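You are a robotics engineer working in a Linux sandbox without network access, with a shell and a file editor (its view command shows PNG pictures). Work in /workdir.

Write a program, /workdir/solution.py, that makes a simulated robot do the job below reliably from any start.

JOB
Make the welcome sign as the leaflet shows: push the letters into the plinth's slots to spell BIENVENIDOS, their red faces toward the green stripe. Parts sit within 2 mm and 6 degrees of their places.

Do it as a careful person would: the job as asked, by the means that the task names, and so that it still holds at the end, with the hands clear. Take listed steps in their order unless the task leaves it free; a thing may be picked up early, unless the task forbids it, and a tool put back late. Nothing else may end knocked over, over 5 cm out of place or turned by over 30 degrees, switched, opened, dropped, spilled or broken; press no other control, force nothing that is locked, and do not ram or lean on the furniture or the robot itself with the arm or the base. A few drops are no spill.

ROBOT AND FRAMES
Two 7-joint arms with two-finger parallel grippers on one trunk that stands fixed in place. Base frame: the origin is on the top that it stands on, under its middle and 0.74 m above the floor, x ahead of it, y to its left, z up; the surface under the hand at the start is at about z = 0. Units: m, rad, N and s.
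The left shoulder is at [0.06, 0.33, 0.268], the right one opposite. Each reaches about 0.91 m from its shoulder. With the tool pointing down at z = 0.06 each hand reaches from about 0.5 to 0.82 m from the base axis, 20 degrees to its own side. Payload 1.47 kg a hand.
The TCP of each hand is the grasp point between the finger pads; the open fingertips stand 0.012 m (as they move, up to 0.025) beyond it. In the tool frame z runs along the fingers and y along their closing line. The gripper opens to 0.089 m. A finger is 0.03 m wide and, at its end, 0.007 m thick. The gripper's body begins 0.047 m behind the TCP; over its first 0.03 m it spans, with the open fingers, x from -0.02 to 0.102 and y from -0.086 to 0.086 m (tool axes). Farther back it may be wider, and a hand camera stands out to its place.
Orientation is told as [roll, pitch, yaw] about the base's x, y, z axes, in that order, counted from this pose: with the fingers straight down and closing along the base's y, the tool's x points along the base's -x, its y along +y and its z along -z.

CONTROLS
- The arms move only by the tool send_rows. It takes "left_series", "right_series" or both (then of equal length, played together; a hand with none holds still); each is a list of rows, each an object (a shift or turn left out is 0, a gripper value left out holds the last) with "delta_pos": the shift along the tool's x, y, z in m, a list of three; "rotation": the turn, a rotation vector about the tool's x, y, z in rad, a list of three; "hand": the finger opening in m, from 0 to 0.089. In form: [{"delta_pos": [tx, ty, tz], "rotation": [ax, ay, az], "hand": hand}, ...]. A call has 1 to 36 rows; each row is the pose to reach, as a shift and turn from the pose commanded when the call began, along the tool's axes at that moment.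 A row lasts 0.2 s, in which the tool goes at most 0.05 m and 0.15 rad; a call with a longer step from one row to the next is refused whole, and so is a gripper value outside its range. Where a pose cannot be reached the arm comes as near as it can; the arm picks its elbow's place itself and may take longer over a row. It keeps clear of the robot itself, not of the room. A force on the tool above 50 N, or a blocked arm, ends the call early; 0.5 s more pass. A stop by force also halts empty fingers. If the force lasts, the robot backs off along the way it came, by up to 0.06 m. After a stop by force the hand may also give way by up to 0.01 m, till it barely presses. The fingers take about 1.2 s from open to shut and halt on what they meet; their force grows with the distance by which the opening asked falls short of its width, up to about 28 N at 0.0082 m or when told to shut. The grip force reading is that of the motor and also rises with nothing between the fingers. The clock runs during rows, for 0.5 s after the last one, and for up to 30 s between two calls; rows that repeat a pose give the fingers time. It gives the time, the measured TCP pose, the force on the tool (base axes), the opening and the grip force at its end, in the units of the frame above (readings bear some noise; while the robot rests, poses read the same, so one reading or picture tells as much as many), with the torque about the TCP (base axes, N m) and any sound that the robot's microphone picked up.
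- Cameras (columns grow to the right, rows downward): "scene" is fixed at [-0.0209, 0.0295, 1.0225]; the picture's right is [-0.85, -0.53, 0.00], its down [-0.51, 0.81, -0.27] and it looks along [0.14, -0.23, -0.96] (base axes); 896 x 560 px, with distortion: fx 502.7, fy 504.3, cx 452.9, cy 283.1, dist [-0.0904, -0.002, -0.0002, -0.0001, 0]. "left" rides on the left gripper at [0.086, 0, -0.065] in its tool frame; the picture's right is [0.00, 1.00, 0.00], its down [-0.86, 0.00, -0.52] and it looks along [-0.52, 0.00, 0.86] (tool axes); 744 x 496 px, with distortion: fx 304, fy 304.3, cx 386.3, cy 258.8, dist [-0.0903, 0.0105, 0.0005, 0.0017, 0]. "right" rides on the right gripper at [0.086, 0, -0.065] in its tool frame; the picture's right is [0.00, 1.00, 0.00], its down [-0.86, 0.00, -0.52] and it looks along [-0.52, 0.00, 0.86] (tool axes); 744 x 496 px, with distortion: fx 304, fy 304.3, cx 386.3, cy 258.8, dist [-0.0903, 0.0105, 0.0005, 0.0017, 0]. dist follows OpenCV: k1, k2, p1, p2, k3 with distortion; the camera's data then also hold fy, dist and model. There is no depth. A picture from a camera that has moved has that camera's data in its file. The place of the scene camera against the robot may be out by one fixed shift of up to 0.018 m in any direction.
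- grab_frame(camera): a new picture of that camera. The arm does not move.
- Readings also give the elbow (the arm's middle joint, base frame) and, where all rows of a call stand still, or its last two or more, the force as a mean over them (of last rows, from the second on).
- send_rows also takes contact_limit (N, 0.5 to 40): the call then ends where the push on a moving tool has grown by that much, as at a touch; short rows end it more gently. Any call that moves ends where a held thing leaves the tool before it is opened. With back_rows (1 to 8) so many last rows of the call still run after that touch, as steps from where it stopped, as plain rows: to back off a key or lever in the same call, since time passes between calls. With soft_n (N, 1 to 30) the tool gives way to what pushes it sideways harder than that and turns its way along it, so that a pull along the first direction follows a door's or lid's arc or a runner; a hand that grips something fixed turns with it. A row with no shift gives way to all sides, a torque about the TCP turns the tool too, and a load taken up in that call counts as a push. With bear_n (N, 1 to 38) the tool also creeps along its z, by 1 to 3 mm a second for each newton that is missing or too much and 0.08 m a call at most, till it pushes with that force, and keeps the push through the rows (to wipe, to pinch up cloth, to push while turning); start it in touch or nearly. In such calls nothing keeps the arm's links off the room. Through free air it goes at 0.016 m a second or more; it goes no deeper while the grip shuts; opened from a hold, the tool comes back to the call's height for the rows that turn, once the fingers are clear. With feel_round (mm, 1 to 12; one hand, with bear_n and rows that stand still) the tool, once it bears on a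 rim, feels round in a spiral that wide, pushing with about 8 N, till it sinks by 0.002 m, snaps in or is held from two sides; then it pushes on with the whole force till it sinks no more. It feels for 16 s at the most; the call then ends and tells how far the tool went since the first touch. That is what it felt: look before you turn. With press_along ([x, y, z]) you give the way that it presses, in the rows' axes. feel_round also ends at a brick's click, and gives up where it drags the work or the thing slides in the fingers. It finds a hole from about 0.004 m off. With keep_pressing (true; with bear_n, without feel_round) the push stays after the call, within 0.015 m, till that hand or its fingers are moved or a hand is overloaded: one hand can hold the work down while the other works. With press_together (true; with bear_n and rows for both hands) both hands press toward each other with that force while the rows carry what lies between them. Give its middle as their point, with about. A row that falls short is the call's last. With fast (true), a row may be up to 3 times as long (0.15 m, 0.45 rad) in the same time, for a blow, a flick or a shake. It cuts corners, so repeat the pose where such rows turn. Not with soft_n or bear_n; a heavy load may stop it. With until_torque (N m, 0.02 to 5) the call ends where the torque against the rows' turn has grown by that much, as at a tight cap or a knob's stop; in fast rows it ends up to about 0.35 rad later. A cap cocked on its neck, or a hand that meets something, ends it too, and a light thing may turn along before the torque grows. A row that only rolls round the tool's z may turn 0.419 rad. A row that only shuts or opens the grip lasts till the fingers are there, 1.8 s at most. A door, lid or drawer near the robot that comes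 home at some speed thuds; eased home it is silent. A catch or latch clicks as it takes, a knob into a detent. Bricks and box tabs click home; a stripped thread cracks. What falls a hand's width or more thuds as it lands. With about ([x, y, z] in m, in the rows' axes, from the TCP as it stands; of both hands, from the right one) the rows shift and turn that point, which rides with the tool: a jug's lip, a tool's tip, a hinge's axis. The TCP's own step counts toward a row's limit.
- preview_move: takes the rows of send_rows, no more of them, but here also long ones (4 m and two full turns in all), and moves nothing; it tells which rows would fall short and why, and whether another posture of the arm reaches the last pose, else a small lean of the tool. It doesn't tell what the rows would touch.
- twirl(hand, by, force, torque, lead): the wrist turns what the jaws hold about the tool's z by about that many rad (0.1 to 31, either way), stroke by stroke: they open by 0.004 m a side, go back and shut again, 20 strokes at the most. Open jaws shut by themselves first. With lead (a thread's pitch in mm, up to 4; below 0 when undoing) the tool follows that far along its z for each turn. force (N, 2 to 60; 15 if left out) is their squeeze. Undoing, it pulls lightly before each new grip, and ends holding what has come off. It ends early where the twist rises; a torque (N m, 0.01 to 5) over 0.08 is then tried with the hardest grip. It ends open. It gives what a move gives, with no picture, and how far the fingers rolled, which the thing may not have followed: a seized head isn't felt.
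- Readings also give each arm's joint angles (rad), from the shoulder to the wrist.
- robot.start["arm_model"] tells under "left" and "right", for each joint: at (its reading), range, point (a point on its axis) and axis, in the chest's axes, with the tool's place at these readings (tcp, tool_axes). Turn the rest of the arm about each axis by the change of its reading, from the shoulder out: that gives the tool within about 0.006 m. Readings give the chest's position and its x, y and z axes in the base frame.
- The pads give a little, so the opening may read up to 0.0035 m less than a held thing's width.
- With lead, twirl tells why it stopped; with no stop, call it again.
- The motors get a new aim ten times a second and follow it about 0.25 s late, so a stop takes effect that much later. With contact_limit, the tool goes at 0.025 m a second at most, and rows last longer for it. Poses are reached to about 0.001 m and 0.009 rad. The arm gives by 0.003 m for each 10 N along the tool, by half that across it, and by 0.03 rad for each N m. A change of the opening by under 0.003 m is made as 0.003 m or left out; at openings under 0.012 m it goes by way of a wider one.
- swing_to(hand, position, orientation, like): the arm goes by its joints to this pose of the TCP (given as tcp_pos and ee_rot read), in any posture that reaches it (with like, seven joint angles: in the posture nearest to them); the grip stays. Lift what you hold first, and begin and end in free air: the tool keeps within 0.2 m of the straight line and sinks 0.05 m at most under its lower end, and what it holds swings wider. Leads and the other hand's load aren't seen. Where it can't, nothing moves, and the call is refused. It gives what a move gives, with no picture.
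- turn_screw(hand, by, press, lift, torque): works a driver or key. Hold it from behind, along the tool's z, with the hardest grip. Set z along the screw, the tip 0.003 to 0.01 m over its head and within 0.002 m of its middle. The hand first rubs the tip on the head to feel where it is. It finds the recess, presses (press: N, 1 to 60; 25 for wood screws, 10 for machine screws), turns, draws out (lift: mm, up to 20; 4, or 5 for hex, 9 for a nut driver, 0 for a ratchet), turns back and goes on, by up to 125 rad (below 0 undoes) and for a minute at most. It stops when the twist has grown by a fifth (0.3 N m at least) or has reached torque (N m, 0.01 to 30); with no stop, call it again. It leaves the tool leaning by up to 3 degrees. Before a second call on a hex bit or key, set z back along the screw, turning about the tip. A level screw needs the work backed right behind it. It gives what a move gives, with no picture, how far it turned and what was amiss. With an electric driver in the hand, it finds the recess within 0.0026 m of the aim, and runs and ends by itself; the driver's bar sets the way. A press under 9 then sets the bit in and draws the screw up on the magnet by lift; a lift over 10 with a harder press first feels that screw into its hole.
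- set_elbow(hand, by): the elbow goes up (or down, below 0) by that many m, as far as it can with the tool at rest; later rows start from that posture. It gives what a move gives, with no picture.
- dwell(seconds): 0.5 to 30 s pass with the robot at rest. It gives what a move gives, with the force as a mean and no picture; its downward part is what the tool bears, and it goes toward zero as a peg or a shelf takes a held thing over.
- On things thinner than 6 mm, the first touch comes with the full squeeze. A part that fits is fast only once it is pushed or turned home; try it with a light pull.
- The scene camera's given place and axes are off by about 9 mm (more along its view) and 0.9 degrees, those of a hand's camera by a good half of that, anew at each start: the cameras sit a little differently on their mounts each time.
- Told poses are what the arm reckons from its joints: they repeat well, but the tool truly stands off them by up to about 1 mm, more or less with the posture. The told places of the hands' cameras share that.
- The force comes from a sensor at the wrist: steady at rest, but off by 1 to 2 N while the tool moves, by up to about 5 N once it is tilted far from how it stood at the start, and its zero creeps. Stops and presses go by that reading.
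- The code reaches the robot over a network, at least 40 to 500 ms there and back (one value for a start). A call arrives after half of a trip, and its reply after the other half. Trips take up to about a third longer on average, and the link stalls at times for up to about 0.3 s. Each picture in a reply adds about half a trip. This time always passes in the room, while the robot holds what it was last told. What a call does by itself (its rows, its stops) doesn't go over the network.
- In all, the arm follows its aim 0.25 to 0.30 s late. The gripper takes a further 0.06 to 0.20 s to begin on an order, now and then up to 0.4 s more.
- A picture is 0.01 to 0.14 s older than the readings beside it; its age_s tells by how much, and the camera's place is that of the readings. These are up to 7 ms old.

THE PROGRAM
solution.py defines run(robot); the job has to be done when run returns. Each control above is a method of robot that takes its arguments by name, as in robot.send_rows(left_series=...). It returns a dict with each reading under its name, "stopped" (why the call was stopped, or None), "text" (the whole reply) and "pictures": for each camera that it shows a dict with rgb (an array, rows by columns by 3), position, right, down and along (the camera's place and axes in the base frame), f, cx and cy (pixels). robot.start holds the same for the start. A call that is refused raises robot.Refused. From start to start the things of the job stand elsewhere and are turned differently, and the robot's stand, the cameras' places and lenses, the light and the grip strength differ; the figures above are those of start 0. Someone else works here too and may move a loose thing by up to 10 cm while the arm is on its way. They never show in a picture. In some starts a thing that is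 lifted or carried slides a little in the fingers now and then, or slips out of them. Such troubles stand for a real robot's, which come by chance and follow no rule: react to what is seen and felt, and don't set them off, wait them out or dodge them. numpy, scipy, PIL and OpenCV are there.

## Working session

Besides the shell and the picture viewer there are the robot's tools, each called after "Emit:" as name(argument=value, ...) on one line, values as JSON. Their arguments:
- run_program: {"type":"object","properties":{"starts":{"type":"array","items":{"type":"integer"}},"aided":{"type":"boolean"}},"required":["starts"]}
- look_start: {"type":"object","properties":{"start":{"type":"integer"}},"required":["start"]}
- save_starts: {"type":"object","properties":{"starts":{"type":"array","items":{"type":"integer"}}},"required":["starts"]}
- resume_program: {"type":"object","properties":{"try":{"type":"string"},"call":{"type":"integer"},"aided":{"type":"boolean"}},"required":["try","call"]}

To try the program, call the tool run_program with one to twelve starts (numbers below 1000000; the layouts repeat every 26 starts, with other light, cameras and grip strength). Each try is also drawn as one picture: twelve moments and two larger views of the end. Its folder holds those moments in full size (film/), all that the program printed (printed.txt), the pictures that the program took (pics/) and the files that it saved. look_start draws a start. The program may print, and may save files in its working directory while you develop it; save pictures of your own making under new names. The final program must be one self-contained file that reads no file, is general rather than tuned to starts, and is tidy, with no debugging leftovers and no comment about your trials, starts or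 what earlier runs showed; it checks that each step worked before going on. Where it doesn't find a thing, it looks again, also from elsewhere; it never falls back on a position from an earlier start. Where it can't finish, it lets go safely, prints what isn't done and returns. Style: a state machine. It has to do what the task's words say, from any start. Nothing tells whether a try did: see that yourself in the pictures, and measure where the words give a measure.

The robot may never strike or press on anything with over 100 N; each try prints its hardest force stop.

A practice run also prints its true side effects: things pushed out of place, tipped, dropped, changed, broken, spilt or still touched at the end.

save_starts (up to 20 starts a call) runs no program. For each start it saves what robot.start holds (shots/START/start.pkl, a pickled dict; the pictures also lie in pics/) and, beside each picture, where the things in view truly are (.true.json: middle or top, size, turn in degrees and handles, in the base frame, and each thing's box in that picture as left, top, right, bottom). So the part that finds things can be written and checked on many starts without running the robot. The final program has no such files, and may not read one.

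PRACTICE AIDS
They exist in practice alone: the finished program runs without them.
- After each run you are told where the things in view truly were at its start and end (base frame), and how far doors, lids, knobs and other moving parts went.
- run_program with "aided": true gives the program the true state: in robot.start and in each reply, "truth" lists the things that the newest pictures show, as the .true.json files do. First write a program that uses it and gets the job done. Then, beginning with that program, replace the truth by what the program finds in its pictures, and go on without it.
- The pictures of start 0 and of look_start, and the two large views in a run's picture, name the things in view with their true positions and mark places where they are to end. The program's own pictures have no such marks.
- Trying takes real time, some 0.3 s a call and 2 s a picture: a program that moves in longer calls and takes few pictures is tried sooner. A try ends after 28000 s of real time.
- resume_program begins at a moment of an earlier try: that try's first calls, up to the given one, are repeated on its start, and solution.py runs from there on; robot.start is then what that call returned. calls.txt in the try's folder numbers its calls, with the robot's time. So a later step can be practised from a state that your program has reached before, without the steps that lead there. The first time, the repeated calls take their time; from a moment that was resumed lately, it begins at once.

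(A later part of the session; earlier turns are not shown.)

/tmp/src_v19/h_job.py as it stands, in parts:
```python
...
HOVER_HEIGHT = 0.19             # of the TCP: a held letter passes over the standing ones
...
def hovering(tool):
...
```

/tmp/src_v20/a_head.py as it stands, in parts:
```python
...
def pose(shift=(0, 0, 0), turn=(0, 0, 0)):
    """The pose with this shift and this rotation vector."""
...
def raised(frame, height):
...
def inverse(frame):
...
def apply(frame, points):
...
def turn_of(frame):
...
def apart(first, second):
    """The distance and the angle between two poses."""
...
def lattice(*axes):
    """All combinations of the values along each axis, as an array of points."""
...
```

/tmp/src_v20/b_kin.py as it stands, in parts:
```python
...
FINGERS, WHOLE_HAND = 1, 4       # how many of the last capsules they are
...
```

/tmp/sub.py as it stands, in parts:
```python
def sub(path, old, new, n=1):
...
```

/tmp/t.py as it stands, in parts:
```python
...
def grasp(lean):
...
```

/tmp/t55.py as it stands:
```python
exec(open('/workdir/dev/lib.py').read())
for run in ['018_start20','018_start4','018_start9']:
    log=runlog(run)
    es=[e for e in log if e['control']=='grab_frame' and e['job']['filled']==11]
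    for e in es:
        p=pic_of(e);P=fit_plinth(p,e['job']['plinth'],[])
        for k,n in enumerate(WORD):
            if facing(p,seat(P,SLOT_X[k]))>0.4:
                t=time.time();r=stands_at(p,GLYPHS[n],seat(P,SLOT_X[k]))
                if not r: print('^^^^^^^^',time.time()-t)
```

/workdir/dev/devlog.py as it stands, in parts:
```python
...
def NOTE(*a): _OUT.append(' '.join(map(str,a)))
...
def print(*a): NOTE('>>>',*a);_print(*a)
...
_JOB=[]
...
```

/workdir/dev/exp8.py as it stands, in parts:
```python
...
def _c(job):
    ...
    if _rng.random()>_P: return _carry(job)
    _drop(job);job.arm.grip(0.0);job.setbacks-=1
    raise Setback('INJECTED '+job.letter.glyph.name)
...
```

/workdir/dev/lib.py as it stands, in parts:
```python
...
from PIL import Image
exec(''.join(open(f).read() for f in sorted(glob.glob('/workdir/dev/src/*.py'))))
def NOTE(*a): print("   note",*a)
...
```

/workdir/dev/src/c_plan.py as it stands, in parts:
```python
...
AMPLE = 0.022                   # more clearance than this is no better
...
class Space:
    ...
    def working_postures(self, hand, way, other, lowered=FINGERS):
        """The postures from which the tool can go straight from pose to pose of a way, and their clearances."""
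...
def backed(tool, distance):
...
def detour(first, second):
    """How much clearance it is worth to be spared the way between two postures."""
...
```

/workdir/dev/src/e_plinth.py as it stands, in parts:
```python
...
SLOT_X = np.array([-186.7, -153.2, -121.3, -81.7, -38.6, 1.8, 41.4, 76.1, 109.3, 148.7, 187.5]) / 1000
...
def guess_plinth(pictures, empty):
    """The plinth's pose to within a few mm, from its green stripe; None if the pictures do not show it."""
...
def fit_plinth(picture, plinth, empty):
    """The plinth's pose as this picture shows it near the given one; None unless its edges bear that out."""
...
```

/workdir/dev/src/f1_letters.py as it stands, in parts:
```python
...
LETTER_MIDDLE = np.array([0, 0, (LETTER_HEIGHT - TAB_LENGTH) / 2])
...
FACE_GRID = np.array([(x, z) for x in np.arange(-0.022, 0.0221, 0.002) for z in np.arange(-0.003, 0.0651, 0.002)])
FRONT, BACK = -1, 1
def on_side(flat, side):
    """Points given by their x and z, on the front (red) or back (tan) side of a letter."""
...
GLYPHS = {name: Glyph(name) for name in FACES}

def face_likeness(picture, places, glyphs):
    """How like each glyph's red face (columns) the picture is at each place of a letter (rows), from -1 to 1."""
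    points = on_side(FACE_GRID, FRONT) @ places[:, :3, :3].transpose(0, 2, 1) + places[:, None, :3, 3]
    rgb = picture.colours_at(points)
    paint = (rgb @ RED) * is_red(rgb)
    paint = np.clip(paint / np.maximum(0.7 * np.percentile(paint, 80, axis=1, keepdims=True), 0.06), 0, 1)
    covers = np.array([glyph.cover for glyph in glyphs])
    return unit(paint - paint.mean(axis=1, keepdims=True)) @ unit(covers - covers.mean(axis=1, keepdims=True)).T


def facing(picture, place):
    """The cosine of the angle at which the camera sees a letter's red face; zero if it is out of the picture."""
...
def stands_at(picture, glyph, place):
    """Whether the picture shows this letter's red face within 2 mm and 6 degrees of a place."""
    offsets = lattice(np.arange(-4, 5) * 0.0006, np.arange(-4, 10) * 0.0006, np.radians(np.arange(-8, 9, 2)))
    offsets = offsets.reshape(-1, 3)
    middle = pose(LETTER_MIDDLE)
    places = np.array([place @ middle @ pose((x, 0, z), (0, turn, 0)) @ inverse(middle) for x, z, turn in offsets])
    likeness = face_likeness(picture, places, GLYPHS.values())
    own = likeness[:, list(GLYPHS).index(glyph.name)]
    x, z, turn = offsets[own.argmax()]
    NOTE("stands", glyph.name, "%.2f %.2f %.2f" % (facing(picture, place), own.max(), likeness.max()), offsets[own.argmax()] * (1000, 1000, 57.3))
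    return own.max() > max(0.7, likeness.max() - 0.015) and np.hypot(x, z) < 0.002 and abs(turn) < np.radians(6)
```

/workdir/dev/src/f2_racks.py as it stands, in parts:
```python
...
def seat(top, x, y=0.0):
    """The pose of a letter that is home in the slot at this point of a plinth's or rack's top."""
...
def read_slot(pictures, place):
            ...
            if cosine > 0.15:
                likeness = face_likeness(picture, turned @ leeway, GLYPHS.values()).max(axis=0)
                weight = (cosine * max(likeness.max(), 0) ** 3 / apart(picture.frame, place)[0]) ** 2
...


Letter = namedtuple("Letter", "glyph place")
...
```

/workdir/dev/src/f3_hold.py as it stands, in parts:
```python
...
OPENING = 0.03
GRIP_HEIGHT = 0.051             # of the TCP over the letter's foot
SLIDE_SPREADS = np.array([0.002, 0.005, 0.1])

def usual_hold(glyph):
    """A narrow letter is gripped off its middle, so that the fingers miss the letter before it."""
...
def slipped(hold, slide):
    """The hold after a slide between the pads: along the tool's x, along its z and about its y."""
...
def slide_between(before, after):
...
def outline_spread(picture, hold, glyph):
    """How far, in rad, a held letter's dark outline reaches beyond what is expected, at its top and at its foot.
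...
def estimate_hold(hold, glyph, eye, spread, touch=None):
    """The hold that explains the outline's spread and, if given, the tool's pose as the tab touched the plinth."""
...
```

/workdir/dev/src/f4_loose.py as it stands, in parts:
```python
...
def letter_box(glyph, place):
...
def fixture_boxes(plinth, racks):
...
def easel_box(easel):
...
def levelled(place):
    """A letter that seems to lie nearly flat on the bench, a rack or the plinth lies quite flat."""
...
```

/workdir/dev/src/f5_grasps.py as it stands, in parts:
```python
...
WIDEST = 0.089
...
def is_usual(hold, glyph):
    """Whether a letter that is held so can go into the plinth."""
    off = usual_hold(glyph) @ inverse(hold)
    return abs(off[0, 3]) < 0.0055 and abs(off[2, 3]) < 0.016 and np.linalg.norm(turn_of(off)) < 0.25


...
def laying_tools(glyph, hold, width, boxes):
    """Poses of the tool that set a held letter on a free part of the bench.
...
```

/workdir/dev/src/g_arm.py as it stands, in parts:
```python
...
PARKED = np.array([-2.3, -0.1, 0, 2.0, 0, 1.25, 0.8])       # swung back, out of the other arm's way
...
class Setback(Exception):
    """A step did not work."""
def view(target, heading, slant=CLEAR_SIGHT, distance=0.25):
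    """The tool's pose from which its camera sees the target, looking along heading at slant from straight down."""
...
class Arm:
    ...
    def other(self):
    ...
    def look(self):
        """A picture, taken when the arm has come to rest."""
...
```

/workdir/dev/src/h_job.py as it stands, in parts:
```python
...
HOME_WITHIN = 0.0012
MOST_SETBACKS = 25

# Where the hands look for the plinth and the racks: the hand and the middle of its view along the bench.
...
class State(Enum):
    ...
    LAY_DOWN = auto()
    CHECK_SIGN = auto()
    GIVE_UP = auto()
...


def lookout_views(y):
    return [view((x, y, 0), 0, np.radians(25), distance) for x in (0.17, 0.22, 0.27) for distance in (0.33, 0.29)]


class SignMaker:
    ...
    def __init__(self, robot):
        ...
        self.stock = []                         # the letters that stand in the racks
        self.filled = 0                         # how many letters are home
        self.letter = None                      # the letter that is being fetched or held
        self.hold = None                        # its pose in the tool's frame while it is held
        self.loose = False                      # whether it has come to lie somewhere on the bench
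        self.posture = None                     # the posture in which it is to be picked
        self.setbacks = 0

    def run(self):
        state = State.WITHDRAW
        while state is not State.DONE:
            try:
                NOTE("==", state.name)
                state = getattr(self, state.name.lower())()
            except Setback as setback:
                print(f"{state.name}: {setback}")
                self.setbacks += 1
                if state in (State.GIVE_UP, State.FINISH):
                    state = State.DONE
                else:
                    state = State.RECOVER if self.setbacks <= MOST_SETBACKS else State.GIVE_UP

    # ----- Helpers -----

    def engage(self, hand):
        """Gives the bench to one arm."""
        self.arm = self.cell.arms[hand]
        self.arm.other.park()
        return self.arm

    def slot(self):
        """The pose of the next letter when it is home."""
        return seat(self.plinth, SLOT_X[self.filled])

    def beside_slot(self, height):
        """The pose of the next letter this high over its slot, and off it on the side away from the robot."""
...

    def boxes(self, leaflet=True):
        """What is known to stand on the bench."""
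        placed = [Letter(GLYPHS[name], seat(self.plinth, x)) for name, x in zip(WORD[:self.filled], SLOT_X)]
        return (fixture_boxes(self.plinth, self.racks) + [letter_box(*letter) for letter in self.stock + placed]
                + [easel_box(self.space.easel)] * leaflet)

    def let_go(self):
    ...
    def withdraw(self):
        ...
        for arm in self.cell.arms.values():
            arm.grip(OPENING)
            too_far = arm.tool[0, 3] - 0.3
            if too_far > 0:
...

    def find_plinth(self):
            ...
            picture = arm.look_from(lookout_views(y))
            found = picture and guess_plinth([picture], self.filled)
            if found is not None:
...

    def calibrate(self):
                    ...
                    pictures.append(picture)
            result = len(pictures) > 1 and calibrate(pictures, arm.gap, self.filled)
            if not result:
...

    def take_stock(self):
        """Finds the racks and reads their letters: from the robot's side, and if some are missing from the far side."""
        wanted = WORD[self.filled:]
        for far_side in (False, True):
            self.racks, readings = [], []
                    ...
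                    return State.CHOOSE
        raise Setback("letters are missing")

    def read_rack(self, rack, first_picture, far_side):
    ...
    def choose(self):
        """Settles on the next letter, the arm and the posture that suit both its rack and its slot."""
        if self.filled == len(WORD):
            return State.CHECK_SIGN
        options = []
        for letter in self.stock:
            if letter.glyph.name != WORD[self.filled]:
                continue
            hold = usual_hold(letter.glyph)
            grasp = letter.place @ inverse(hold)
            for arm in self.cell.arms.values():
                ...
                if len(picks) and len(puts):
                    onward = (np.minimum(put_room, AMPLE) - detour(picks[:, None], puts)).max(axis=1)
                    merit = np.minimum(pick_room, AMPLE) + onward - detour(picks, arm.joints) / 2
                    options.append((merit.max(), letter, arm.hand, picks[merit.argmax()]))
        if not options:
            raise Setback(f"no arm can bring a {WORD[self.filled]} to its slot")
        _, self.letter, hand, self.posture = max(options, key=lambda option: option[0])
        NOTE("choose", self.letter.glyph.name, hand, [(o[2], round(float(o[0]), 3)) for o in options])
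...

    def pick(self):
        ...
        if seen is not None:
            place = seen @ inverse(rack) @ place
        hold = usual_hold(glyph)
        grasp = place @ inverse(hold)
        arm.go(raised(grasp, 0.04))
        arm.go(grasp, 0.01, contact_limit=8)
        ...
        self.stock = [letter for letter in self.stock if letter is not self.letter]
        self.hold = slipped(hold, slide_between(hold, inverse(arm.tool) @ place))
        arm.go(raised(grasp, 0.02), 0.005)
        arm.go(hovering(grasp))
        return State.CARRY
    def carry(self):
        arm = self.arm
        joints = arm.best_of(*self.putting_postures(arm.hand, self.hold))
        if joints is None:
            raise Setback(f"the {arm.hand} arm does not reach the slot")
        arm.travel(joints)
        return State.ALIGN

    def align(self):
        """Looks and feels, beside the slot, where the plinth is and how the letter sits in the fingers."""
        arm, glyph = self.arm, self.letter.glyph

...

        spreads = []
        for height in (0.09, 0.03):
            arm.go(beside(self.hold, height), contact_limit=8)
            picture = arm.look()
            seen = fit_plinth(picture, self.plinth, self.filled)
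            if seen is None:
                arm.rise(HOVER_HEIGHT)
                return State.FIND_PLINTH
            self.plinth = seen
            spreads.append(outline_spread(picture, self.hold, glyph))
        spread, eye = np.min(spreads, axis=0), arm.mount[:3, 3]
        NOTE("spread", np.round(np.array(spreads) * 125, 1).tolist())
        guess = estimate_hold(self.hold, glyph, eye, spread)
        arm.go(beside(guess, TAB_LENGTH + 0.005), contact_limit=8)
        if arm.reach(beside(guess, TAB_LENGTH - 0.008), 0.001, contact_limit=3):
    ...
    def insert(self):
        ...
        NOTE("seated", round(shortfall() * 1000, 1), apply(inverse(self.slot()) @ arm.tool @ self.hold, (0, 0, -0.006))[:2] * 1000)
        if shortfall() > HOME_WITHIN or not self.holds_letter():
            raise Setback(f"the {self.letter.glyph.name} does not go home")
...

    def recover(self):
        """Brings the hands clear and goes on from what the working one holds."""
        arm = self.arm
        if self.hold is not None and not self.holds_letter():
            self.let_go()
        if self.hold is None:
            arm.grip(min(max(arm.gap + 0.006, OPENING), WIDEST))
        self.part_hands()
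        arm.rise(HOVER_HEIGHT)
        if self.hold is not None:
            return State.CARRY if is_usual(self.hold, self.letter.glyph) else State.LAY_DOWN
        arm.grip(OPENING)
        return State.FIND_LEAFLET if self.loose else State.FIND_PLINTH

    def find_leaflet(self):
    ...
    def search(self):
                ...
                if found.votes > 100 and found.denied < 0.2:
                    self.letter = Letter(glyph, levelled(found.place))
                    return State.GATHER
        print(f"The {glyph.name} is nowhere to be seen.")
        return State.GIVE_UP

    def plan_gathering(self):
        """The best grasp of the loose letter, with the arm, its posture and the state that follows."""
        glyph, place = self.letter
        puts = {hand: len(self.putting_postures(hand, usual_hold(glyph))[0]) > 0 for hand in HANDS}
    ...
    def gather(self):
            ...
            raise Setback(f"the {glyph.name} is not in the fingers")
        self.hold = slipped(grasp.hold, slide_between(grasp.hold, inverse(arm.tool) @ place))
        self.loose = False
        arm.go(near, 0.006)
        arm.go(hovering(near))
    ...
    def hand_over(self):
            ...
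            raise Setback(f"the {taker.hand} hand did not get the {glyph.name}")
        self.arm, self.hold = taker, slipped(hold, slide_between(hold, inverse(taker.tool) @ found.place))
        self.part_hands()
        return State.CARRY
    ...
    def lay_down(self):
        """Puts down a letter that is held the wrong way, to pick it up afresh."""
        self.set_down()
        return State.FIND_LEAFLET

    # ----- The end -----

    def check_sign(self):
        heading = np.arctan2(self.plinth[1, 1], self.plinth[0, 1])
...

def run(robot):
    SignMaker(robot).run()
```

```bash
cd /workdir; cat > /tmp/e.py <<'E'
exec(open('/tmp/sub.py').read())
f='f1_letters.py'
sub(f,'''def face_likeness(picture, places, glyphs):
    """How like each glyph's red face (columns) the picture is at each place of a letter (rows), from -1 to 1."""
    points = on_side(FACE_GRID, FRONT) @ places[:, :3, :3].transpose(0, 2, 1) + places[:, None, :3, 3]
''','''def face_likeness(picture, places, half_width=np.inf):
    """How like each glyph's red face (columns) the picture is at each place of a letter (rows), from -1 to 1."""
    window = abs(FACE_GRID[:, 0]) < half_width
    points = on_side(FACE_GRID[window], FRONT) @ places[:, :3, :3].transpose(0, 2, 1) + places[:, None, :3, 3]
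''')
sub(f,'covers = np.array([glyph.cover for glyph in glyphs])','covers = np.array([glyph.cover[window] for glyph in GLYPHS.values()])')
sub(f,'''    """Whether the picture shows this letter's red face within 2 mm and 6 degrees of a place."""
    offsets = lattice(np.arange(-4, 5) * 0.0006, np.arange(-4, 10) * 0.0006, np.radians(np.arange(-8, 9, 2)))
    offsets = offsets.reshape(-1, 3)
    middle = pose(LETTER_MIDDLE)
    places = np.array([place @ middle @ pose((x, 0, z), (0, turn, 0)) @ inverse(middle) for x, z, turn in offsets])
    likeness = face_likeness(picture, places, GLYPHS.values())
    own = likeness[:, list(GLYPHS).index(glyph.name)]
    x, z, turn = offsets[own.argmax()]
''','''    """Whether the picture shows this letter's red face in a slot, within 2 mm of its height and 6 degrees of upright."""
    offsets = list(product(np.arange(-3, 4) * 0.0006, np.arange(-4, 10) * 0.0006, np.radians(np.arange(-8, 9, 2))))
    places = place @ np.array([pose((x, 0, z), (0, turn, 0)) for x, z, turn in offsets])
    likeness = face_likeness(picture, places, glyph.half_width + 0.0025)
    own = likeness[:, list(GLYPHS).index(glyph.name)]
    _, z, turn = offsets[own.argmax()]
''')
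sub(f,'offsets[own.argmax()] * (1000, 1000, 57.3))','np.multiply(offsets[own.argmax()], (1000, 1000, 57.3)).round(1))')
sub(f,'np.hypot(x, z) < 0.002 and abs(turn) < np.radians(6)','abs(z) < 0.002 and abs(turn) < np.radians(5)')
sub('f2_racks.py','face_likeness(picture, turned @ leeway, GLYPHS.values())','face_likeness(picture, turned @ leeway)')
E
python3 /tmp/e.py; python3 /tmp/t55.py | cut -c9- | sed 's/stands//' | paste - - - - | cut -c1-190
```

```text
fit_plinth 257 14 [ 0.0013 -0.0003 -0.0001]	 B 0.66 0.96 0.96 [ 0.  -0.6  0. ]	 I 0.69 0.99 0.99 [0.  0.6 0. ]	 E 0.70 0.95 0.95 [0. 0. 0.]
 N 0.69 0.98 0.98 [-0.6  0.6  0. ]	 V 0.66 0.97 0.97 [-0.6  0.6  0. ]	 E 0.62 0.95 0.95 [-0.6 -0.6  0. ]	 N 0.57 0.94 0.94 [-0.6  0.6  0. ]
 I 0.53 0.95 0.95 [-0.6  0.6  0. ]	 D 0.49 0.93 0.93 [-0.6  0.   0. ]	 O 0.45 0.92 0.92 [-0.6  0.   0. ]	fit_plinth 280 18 [ 0.0011  0.0004 -0.0006]
 B 0.53 0.96 0.96 [0. 0. 0.]	 I 0.57 0.98 0.98 [0.6 0.6 0. ]	 E 0.61 0.95 0.95 [-0.6  0.   2. ]	 N 0.65 0.96 0.96 [0.  0.6 0. ]
 V 0.68 0.97 0.97 [0.  0.6 0. ]	 E 0.70 0.95 0.95 [ 0.  -0.6  0. ]	 N 0.69 0.98 0.98 [-0.6  0.6  0. ]	 I 0.67 0.99 0.99 [-0.6  0.6  0. ]
 D 0.63 0.96 0.96 [-0.6  0.6  0. ]	 O 0.59 0.95 0.95 [-0.6  0.   0. ]	 S 0.54 0.93 0.93 [-1.2  0.   0. ]	fit_plinth 138 16 [ 0.     -0.001  -0.0011]
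fit_plinth 199 14 [ 0.0008 -0.0006  0.0019]	 B 0.67 0.96 0.96 [ 0.  -0.6  0. ]	 I 0.70 0.99 0.99 [0. 0. 0.]	 E 0.71 0.94 0.94 [ 0.  -0.6  0. ]
 N 0.70 0.97 0.97 [-0.6  0.6  0. ]	 V 0.67 0.96 0.96 [-0.6  0.   0. ]	 E 0.63 0.95 0.95 [-0.6 -0.6  0. ]	 N 0.58 0.93 0.93 [-0.6  0.6  0. ]
 I 0.54 0.94 0.94 [-0.6  0.6  0. ]	 D 0.50 0.92 0.92 [0. 0. 0.]	 O 0.46 0.92 0.92 [-0.6  0.   0. ]	fit_plinth 214 15 [ 0.0013 -0.0003  0.0019]
 B 0.55 0.95 0.95 [-0.6 -0.6  0. ]	 I 0.59 0.97 0.97 [-0.6  0.   0. ]	 E 0.62 0.94 0.94 [-1.2  0.   2. ]	 N 0.67 0.96 0.96 [-0.6  0.   0. ]
 V 0.70 0.96 0.96 [-0.6  0.   0. ]	 E 0.71 0.94 0.94 [-0.6 -1.2  0. ]	 N 0.70 0.97 0.97 [-1.2  0.6  0. ]	 I 0.67 0.99 0.99 [-1.2  0.   0. ]
 D 0.64 0.95 0.95 [-0.6 -0.6  0. ]	 O 0.60 0.95 0.95 [-1.2  0.   0. ]	 S 0.55 0.93 0.93 [-1.2 -0.6  0. ]	fit_plinth 197 15 [0.0014 0.0003 0.0024]
 E 0.49 0.92 0.92 [-1.2 -0.6  2. ]	 N 0.53 0.93 0.93 [0. 0. 0.]	 V 0.58 0.94 0.94 [-0.6  0.   0. ]	 E 0.63 0.94 0.94 [ 0.  -0.6  0. ]
 N 0.67 0.96 0.96 [-0.6  0.   0. ]	 I 0.70 0.98 0.98 [0. 0. 0.]	 D 0.71 0.97 0.97 [-0.6  0.   0. ]	 O 0.70 0.97 0.97 [-0.6  0.   0. ]
 S 0.68 0.94 0.94 [-0.6 -0.6  0. ]	fit_plinth 273 17 [0.0005 0.0014 0.001 ]	 B 0.69 0.95 0.95 [0.  0.6 0. ]	 I 0.71 0.98 0.98 [0.  0.6 0. ]
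 E 0.72 0.95 0.95 [0.6 0.6 0. ]	 N 0.71 0.94 0.94 [-0.6  0.6  0. ]	 V 0.68 0.95 0.95 [-0.6  0.6  0. ]	 E 0.64 0.93 0.93 [-1.2  0.   0. ]
 N 0.59 0.89 0.89 [0.  0.6 0. ]	 I 0.55 0.91 0.91 [0.  0.6 0. ]	 D 0.52 0.85 0.85 [ 0.6  0.6 -2. ]	 O 0.48 0.85 0.85 [-0.6  0.6  0. ]
fit_plinth 289 20 [0.0012 0.0004 0.0018]	 B 0.57 0.93 0.93 [ 0.6 -0.6  0. ]	 I 0.60 0.97 0.97 [0.6 0.  0. ]	 E 0.64 0.94 0.94 [0.6 0.  0. ]
 N 0.68 0.92 0.92 [0.6 0.  0. ]	 V 0.71 0.95 0.95 [0. 0. 0.]	 E 0.72 0.95 0.95 [0. 0. 0.]	 N 0.71 0.96 0.96 [-0.6  0.   0. ]
 I 0.68 0.98 0.98 [-1.2  0.   0. ]	 D 0.65 0.91 0.91 [-1.2 -0.6  0. ]	 O 0.61 0.91 0.91 [-1.2  0.   0. ]	 S 0.56 0.94 0.94 [-1.8  0.   0. ]
fit_plinth 149 15 [-0.001  -0.0004  0.0016]			
```

```bash
cd /workdir; cat > /tmp/e.py <<'E'
exec(open('/tmp/sub.py').read())
f='h_job.py'
sub(f,'MOST_SETBACKS = 25\n','MOST_SETBACKS = 40\nMOST_FUMBLES = 3                # with one grip; then the letter is put down and taken afresh\n')
sub(f,'    CHECK_SIGN = auto()','    INSPECT = auto()')
sub(f,'''        self.filled = 0                         # how many letters are home
''','''        self.empty = list(range(len(WORD)))     # the slots still to be filled, in their order
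        self.vouched = set()                    # the slots whose letters were found home from close by
''')
sub(f,'''        self.setbacks = 0

    def run(self):
        state = State.WITHDRAW
        while state is not State.DONE:
            try:
                NOTE("==", state.name)
                state = getattr(self, state.name.lower())()
            except Setback as setback:
                print(f"{state.name}: {setback}")
                self.setbacks += 1
                if state in (State.GIVE_UP, State.FINISH):
                    state = State.DONE
                else:
                    state = State.RECOVER if self.setbacks <= MOST_SETBACKS else State.GIVE_UP

    # ----- Helpers -----
''','''        self.setbacks = 0
        self.fumbles = 0                        # the setbacks since a letter was last gripped or put home

    def run(self):
        state = State.WITHDRAW
        while state is not State.DONE:
            if self.setbacks > MOST_SETBACKS and state not in (State.GIVE_UP, State.FINISH):
                state = State.GIVE_UP
            self.space.variety = 0.003 * min(self.fumbles, 3)
            try:
                NOTE("==", state.name)
                state = getattr(self, state.name.lower())()
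            except Setback as setback:
                self.note_setback(f"{state.name}: {setback}")
                state = AFTER_SETBACK.get(state, State.RECOVER)

    # ----- Helpers -----

    def note_setback(self, what):
        print(what)
        self.setbacks += 1
        self.fumbles += 1
''')
sub(f,'''def lookout_views(y):''','''AFTER_SETBACK = {State.GIVE_UP: State.FINISH, State.FINISH: State.DONE}


def lookout_views(y):''')
sub(f,'SLOT_X[self.filled])\n\n    def beside','SLOT_X[self.empty[0]])\n\n    def beside')
sub(f,'''    def boxes(self, leaflet=True):
        """What is known to stand on the bench."""
        placed = [Letter(GLYPHS[name], seat(self.plinth, x)) for name, x in zip(WORD[:self.filled], SLOT_X)]
        return (fixture_boxes(self.plinth, self.racks) + [letter_box(*letter) for letter in self.stock + placed]
                + [easel_box(self.space.easel)] * leaflet)
''','''    def placed(self):
        """The letters that are home, by their slots."""
        return {slot: Letter(GLYPHS[name], seat(self.plinth, SLOT_X[slot]))
                for slot, name in enumerate(WORD) if slot not in self.empty}

    def boxes(self, leaflet=True):
        """What is known to stand on the bench."""
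        letters = [letter_box(*letter) for letter in self.stock + list(self.placed().values())]
        return fixture_boxes(self.plinth, self.racks) + letters + [easel_box(self.space.easel)] * leaflet

    def take(self, hold, place):
        """Notes that the working hand has gripped the letter at this place, about as intended."""
        self.hold = slipped(hold, slide_between(hold, inverse(self.arm.tool) @ place))
        self.loose, self.fumbles = False, 0
''')
sub(f,'guess_plinth([picture], self.filled)','guess_plinth([picture], self.empty)')
sub(f,'calibrate(pictures, arm.gap, self.filled)','calibrate(pictures, arm.gap, self.empty)')
sub(f,'''        wanted = WORD[self.filled:]
''','''        wanted = [WORD[slot] for slot in self.empty]
''')
sub(f,'''        raise Setback("letters are missing")
''','''        self.note_setback("Not all letters are to be seen in the racks.")
        return State.CHOOSE
''')
sub(f,'''        if self.filled == len(WORD):
            return State.CHECK_SIGN
        options = []
        for letter in self.stock:
            if letter.glyph.name != WORD[self.filled]:
                continue
            hold = usual_hold(letter.glyph)
            grasp''','''        if not self.empty:
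            return State.INSPECT
        glyph = GLYPHS[WORD[self.empty[0]]]
        letters = [letter for letter in self.stock if letter.glyph is glyph]
        if not letters:
            self.letter, self.loose = Letter(glyph, self.slot()), True
            return State.FIND_LEAFLET
        hold, options = usual_hold(glyph), []
        for letter in letters:
            grasp''')
sub(f,'''                    onward = (np.minimum(put_room, AMPLE) - detour(picks[:, None], puts)).max(axis=1)
                    merit = np.minimum(pick_room, AMPLE) + onward - detour(picks, arm.joints) / 2
''','''                    onward = (self.space.merit(put_room) - detour(picks[:, None], puts)).max(axis=1)
                    merit = self.space.merit(pick_room) + onward - detour(picks, arm.joints) / 2
''')
sub(f,'''            raise Setback(f"no arm can bring a {WORD[self.filled]} to its slot")
''','''            self.stock = [letter for letter in self.stock if letter is not letters[0]]
            self.letter, self.loose = letters[0], True
            raise Setback(f"no arm can bring the {glyph.name} to its slot in one go")
''')
sub(f,'''            place = seen @ inverse(rack) @ place
''','''            place = seen @ inverse(rack) @ place
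        elif not self.fumbles:
            raise Setback("the rack is not where it was")
''')
sub(f,'''        self.hold = slipped(hold, slide_between(hold, inverse(arm.tool) @ place))
        arm.go(raised(grasp, 0.02), 0.005)
''','''        self.take(hold, place)
        arm.go(raised(grasp, 0.02), 0.005)
''')
sub(f,'''        spreads = []
        for height in (0.09, 0.03):
            arm.go(beside(self.hold, height), contact_limit=8)
            picture = arm.look()
            seen = fit_plinth(picture, self.plinth, self.filled)
            if seen is None:
                arm.rise(HOVER_HEIGHT)
                return State.FIND_PLINTH
            self.plinth = seen
            spreads.append(outline_spread(picture, self.hold, glyph))
        spread, eye = np.min(spreads, axis=0), arm.mount[:3, 3]
        NOTE("spread", np.round(np.array(spreads) * 125, 1).tolist())
        guess = estimate_hold(self.hold, glyph, eye, spread)
''','''        guess, spread, eye = self.hold, np.inf, arm.mount[:3, 3]
        for height in (0.09, 0.03):
            arm.go(beside(guess, height), contact_limit=8)
            picture = arm.look()
            seen = fit_plinth(picture, self.plinth, self.empty)
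            if seen is None:
                self.note_setback("The plinth is not where it was.")
                arm.rise(HOVER_HEIGHT)
                return State.FIND_PLINTH
            self.plinth = seen
            spread = np.minimum(spread, outline_spread(picture, self.hold, glyph))
            guess = estimate_hold(self.hold, glyph, eye, spread)
            NOTE("spread", np.round(spread * 125, 1))
            if abs(slide_between(usual_hold(glyph), guess)[2]) > MOST_TILT:
                self.hold = guess
                raise Setback(f"the {glyph.name} has turned in the fingers")
''')
sub(f,'if shortfall() > HOME_WITHIN or not self.holds_letter():','if not -2 * HOME_WITHIN < shortfall() < HOME_WITHIN or not self.holds_letter():')
sub(f,'''        self.hold = None
        self.filled += 1
''','''        self.hold, self.fumbles = None, 0
        self.empty.pop(0)
''')
sub(f,'''            return State.CARRY if is_usual(self.hold, self.letter.glyph) else State.LAY_DOWN
        arm.grip(OPENING)
        return State.FIND_LEAFLET if self.loose else State.FIND_PLINTH
''','''            hopeful = is_usual(self.hold, self.letter.glyph) and self.fumbles < MOST_FUMBLES
            return State.CARRY if hopeful else State.LAY_DOWN
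        arm.grip(OPENING)
        if self.loose:
            return State.FIND_LEAFLET
        return State.FIND_PLINTH if self.empty else State.INSPECT
''')
sub(f,'''                    self.letter = Letter(glyph, levelled(found.place))
                    return State.GATHER
''','''                    self.letter = Letter(glyph, levelled(found.place))
                    distance, angle = apart(self.slot(), found.place)
                    if distance > 0.002 or angle > np.radians(6):
                        return State.GATHER
                    self.loose = False
                    self.vouched.add(self.empty.pop(0))
                    return State.CHOOSE
''')
sub(f,'''        self.hold = slipped(grasp.hold, slide_between(grasp.hold, inverse(arm.tool) @ place))
        self.loose = False
''','''        self.take(grasp.hold, place)
''')
sub(f,'''        self.arm, self.hold = taker, slipped(hold, slide_between(hold, inverse(taker.tool) @ found.place))
''','''        self.arm = taker
        self.take(hold, found.place)
''')
sub(f,'''        arm = self.arm
        for tool in laying_tools(self.letter.glyph, self.hold, arm.gap, self.boxes()):
            starts, clearances = self.space.working_postures(arm.hand, (hovering(tool), tool), PARKED, WHOLE_HAND)
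            joints = arm.best_of(starts, clearances - 0.008)
            if joints is not None:
                break
        else:
            raise Setback("there is no free place on the bench")
        arm.travel(joints)
''','''        arm, options = self.arm, []
        for tool in laying_tools(self.letter.glyph, self.hold, arm.gap, self.boxes()):
            way = (hovering(tool), tool, backed(tool, 0.05), hovering(backed(tool, 0.05)))
            starts, clearances = self.space.working_postures(arm.hand, way, PARKED, WHOLE_HAND)
            if (clearances > 0.006).any():
                merit = arm.merit(starts, clearances - 0.006) - 0.0002 * len(options)
                options.append((merit.max(), tool, starts[merit.argmax()]))
        if not options:
            raise Setback("there is no free place on the bench")
        _, tool, joints = max(options, key=lambda option: option[0])
        arm.travel(joints)
''')
sub(f,'''        self.set_down()
        return State.FIND_LEAFLET
''','''        self.note_setback(f"The {self.letter.glyph.name} has to be put down and gripped afresh.")
        self.set_down()
        return State.FIND_LEAFLET
''')
s=open('/workdir/dev/src/'+f).read()
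i=s.index('    def check_sign(self):');j=s.index('def run(robot):')
s=s[:i]+'''    def face_picture(self, place):
        """A picture of the red side of a place on the plinth, with the plinth's pose in it; or None."""
        heading = np.arctan2(place[1, 1], place[0, 1])
        views = [view(apply(place, LETTER_MIDDLE), heading + aside, np.radians(slant), distance) for aside, slant, distance
                 in product((0, -0.4, 0.4), (45, 38, 30), (0.23, 0.2, 0.26))]
        for hand in (self.arm.hand, self.arm.other.hand):
            picture = self.engage(hand).look_from(views)
            if picture:
                seen = fit_plinth(picture, self.plinth, self.empty)
                return picture, guess_plinth([picture], self.empty) if seen is None else seen
        return None, None

    def inspect(self):
        """Looks at the red side of the sign.  A letter that does not seem to be home is searched for like a lost one."""
        doubtful = [slot for slot in range(len(WORD)) if slot not in self.vouched]
        for slot in sorted(doubtful, key=lambda other: abs(SLOT_X[other])):
            if slot not in doubtful:
                continue
            picture, plinth = self.face_picture(self.placed()[slot].place)
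            if plinth is not None:
                self.note_plinth(plinth)
                doubtful = [other for other in doubtful if not stands_at(picture, *self.placed()[other])]
            if slot in doubtful:
                self.letter, self.loose = self.placed()[slot], True
                self.empty.append(slot)
                raise Setback(f"the {WORD[slot]} is not seen to be home")
        print("The sign is done.")
        return State.FINISH

    def give_up(self):
        """Tells what is not done, and puts down what the hand holds."""
        missing = ", ".join(f"the {WORD[slot]} in slot {slot + 1}" for slot in self.empty)
        print("Not done:", missing or "the last look at the sign")
        self.clear_hands()
        if self.hold is not None:
            self.set_down()
        return State.FINISH

    def finish(self):
        """Brings both hands clear."""
        if self.hold is not None:
            self.arm.reach(raised(self.arm.aim, -self.arm.aim[2, 3]), 0.006, contact_limit=3)
            self.arm.grip(min(self.arm.gap + 0.016, WIDEST))
        self.arm.rise(HOVER_HEIGHT)
        for arm in (self.arm, self.arm.other):
            arm.park()
        return State.DONE


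'''+s[j:]
open('/workdir/dev/src/'+f,'w').write(s)
sub(f,'''    def recover(self):
        """Brings the hands clear and goes on from what the working one holds."""
        arm = self.arm
        if self.hold is not None and not self.holds_letter():
            self.let_go()
        if self.hold is None:
            arm.grip(min(max(arm.gap + 0.006, OPENING), WIDEST))
        self.part_hands()
        arm.rise(HOVER_HEIGHT)
        if self.hold is not None:
''','''    def clear_hands(self):
        """Brings the hands up and apart, wherever a step has left them."""
        arm = self.arm
        if self.hold is not None and not self.holds_letter():
            self.let_go()
        if self.hold is None:
            arm.grip(min(max(arm.gap + 0.006, OPENING), WIDEST))
        self.part_hands()
        arm.rise(HOVER_HEIGHT)

    def recover(self):
        """Goes on from what the working hand holds."""
        self.clear_hands()
        if self.hold is not None:
''')
sub(f,'''        arm.grip(OPENING)
        if self.loose:''','''        self.arm.grip(OPENING)
        if self.loose:''')
sub('f5_grasps.py','''    return abs(off[0, 3]) < 0.0055 and abs(off[2, 3]) < 0.016 and np.linalg.norm(turn_of(off)) < 0.25''','''    return abs(off[0, 3]) < 0.0055 and abs(off[2, 3]) < 0.016 and np.linalg.norm(turn_of(off)) < MOST_TILT''')
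sub('f3_hold.py','SLIDE_SPREADS =','MOST_TILT = 0.3                 # of a letter in the fingers, if it is to go into its slot\nSLIDE_SPREADS =')
sub('f1_letters.py','''    offsets = list(product(''','''    if facing(picture, place) < 0.4:
        return False
    offsets = list(product(''')
E
python3 /tmp/e.py; grep -n "filled" dev/src/* dev/devlog.py dev/exp8.py
```

```text
dev/src/h_job.py:56:        self.empty = list(range(len(WORD)))     # the slots still to be filled, in their order
dev/devlog.py:34:    j=_JOB[0];return dict(plinth=j.plinth,filled=j.filled,hold=j.hold,letter=j.letter and j.letter.glyph.name,racks=list(j.racks),stock=[(l.glyph.name,l.place) for l in j.stock],easel=j.space.far_side,leaflet=j.space.leaflet and tuple(j.space.leaflet),place=j.letter and j.letter.place)
dev/devlog.py:42:    _print('filled',_JOB[0].filled,'calls',len(_LOG),'clock',_JOB[0].cell.readings['clock'])
dev/exp8.py:24:    if job.filled in _dropped: return _carry(job)
dev/exp8.py:25:    _dropped.add(job.filled)
```

```bash
cd /workdir; cat > /tmp/e.py <<'E'
exec(open('/tmp/sub.py').read())
f='h_job.py'
sub(f,'''            arm.go(beside(guess, height), contact_limit=8)
            picture''','''            sag = max(slide_between(self.hold, guess)[1], 0)
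            arm.go(beside(self.hold, height + sag), contact_limit=8)
            picture''')
sub(f,'''            if abs(slide_between(usual_hold(glyph), guess)[2]) > MOST_TILT:
                self.hold = guess
                raise Setback(f"the {glyph.name} has turned in the fingers")
''','''        if abs(slide_between(usual_hold(glyph), guess)[2]) > MOST_TILT:
            self.hold = guess
            raise Setback(f"the {glyph.name} has turned in the fingers")
''')
d='/workdir/dev/devlog.py'
sub(d,'filled=j.filled,','filled=11-len(j.empty),empty=list(j.empty),')
sub(d,"_JOB[0].filled","11-len(_JOB[0].empty)")
d='/workdir/dev/exp8.py'
sub(d,'job.filled','job.empty[0]',2)
sub(d,"job.setbacks-=1","job.setbacks-=1;job.fumbles-=1")
E
python3 /tmp/e.py; dev/build.sh dev/devlog.py dev/exp8.py; python3 -m pyflakes solution.py 2>&1 | head
```

```text
python3.13: No module named pyflakes
```

Emit:
run_program(starts=[5,15], aided=true)

```text
start 5: the program ran to its end; ended at 794 s after 473 calls; force stops 0; side effects: none; picture: runs/021_start5/film.png
truly, at the start (base frame, m): sign plinth middle [0.217, -0.172, 0.019], turned -80.0 degrees; red letter b middle [0.175, -0.52, 0.043], turned -90.0 degrees; red letter i middle [0.175, 0.21, 0.043], turned -90.0 degrees; red letter e middle [0.235, 0.15, 0.043], turned -90.0 degrees; red letter n middle [0.115, -0.46, 0.043], turned -90.0 degrees; red letter v middle [0.115, 0.21, 0.043], turned -90.0 degrees; red letter e middle [0.235, -0.52, 0.043], turned -90.0 degrees; red letter n middle [0.175, 0.15, 0.043], turned -90.0 degrees; red letter i middle [0.175, -0.46, 0.043], turned -90.0 degrees; red letter d middle [0.115, -0.52, 0.043], turned -90.0 degrees; red letter o middle [0.235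, 0.21, 0.043], turned -90.0 degrees; red letter s middle [0.115, 0.15, 0.043], turned -90.0 degrees; leaflet middle [0.512, -0.183, 0.133], turned -87.0 degrees
truly, at the end (base frame, m): sign plinth middle [0.217, -0.172, 0.019], turned -80.0 degrees; red letter b middle [0.185, 0.013, 0.063], turned -81.0 degrees; red letter i middle [0.19, -0.02, 0.063], turned -80.0 degrees; red letter e middle [0.196, -0.052, 0.063], turned -80.0 degrees; red letter n middle [0.224, -0.212, 0.063], turned -80.0 degrees; red letter v middle [0.211, -0.134, 0.063], turned -80.0 degrees; red letter e middle [0.217, -0.173, 0.063], turned -80.0 degrees; red letter n middle [0.203, -0.091, 0.063], turned -80.0 degrees; red letter i middle [0.23, -0.246, 0.063], turned -80.0 degrees; red letter d middle [0.236, -0.279, 0.063], turned -80.0 degrees; red letter o middle [0.243, -0.318, 0.063], turned -80.0 degrees; red letter s middle [0.249, -0.356, 0.063], turned -80.0 degrees; handle bar middle [0.075, 0.62, 0.018], turned -90.0 degrees
CARRY: INJECTED V
The V has to be put down and gripped afresh.
CARRY: the right hand was stopped short
The sign is done.
filled 11 calls 473 clock 793.9

start 15: the program ran to its end; ended at 1968 s after 1046 calls; force stops 0; side effects: none; picture: runs/021_start15/film.png
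truly, at the start (base frame, m): sign plinth middle [0.206, -0.207, 0.019], turned 89.0 degrees; red letter b middle [0.175, -0.52, 0.043], turned -90.0 degrees; red letter i middle [0.175, 0.21, 0.043], turned -90.0 degrees; red letter e middle [0.235, 0.15, 0.043], turned -90.0 degrees; red letter n middle [0.115, -0.46, 0.043], turned -90.0 degrees; red letter v middle [0.115, 0.21, 0.043], turned -90.0 degrees; red letter e middle [0.235, -0.52, 0.043], turned -90.0 degrees; red letter n middle [0.175, 0.15, 0.043], turned -90.0 degrees; red letter i middle [0.175, -0.46, 0.043], turned -90.0 degrees; red letter d middle [0.115, -0.52, 0.043], turned -90.0 degrees; red letter o middle [0.235, 0.21, 0.043], turned -90.0 degrees; red letter s middle [0.115, 0.15, 0.043], turned -90.0 degrees; leaflet middle [0.409, -0.225, 0.133], turned -98.0 degrees
truly, at the end (base frame, m): sign plinth middle [0.206, -0.207, 0.019], turned 89.0 degrees; red letter b middle [0.203, -0.394, 0.063], turned 89.0 degrees; red letter i middle [0.175, 0.21, 0.043], turned -90.0 degrees; red letter e middle [0.235, 0.15, 0.043], turned -90.0 degrees; red letter v middle [0.115, 0.21, 0.043], turned -90.0 degrees; red letter e middle [0.235, -0.52, 0.043], turned -90.0 degrees; red letter n middle [0.175, 0.15, 0.043], turned -90.0 degrees; red letter i middle [0.276, -0.421, 0.005], turned 21.0 degrees; red letter o middle [0.235, 0.21, 0.043], turned -90.0 degrees; red letter s middle [0.115, 0.15, 0.043], turned -90.0 degrees; handle bar middle [0.075, 0.62, 0.018], turned -90.0 degrees
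CARRY: INJECTED I
GATHER: no hand can get at the I
GATHER: no hand can get at the I
GATHER: no hand can get at the I
GATHER: no hand can get at the I
GATHER: no hand can get at the I
GATHER: no hand can get at the I
GATHER: no hand can get at the I
GATHER: no hand can get at the I
GATHER: no hand can get at the I
GATHER: no hand can get at the I
GATHER: no hand can get at the I
GATHER: no hand can get at the I
GATHER: no hand can get at the I
GATHER: no hand can get at the I
GATHER: no hand can get at the I
GATHER: no hand can get at the I
GATHER: no hand can get at the I
GATHER: no hand can get at the I
GATHER: no hand can get at the I
GATHER: no hand can get at the I
GATHER: no hand can get at the I
GATHER: no hand can get at the I
GATHER: no hand can get at the I
GATHER: no hand can get at the I
GATHER: no hand can get at the I
GATHER: no hand can get at the I
GATHER: no hand can get at the I
GATHER: no hand can get at the I
GATHER: no hand can get at the I
GATHER: no hand can get at the I
GATHER: no hand can get at the I
GATHER: no hand can get at the I
GATHER: no hand can get at the I
GATHER: no hand can get at the I
GATHER: no hand can get at the I
GATHER: no hand can get at the I
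GATHER: no hand can get at the I
GATHER: no hand can get at the I
GATHER: no hand can get at the I
GATHER: no hand can get at the I
GATHER: no hand can get at the I
Not done: the I in slot 2, the E in slot 3, the N in slot 4, the V in slot 5, the E in slot 6, the N in slot 7, the I in slot 8, the D in slot 9, the O in slot 10, the S in slot 11
filled 1 calls 1046 clock 1968.0
```

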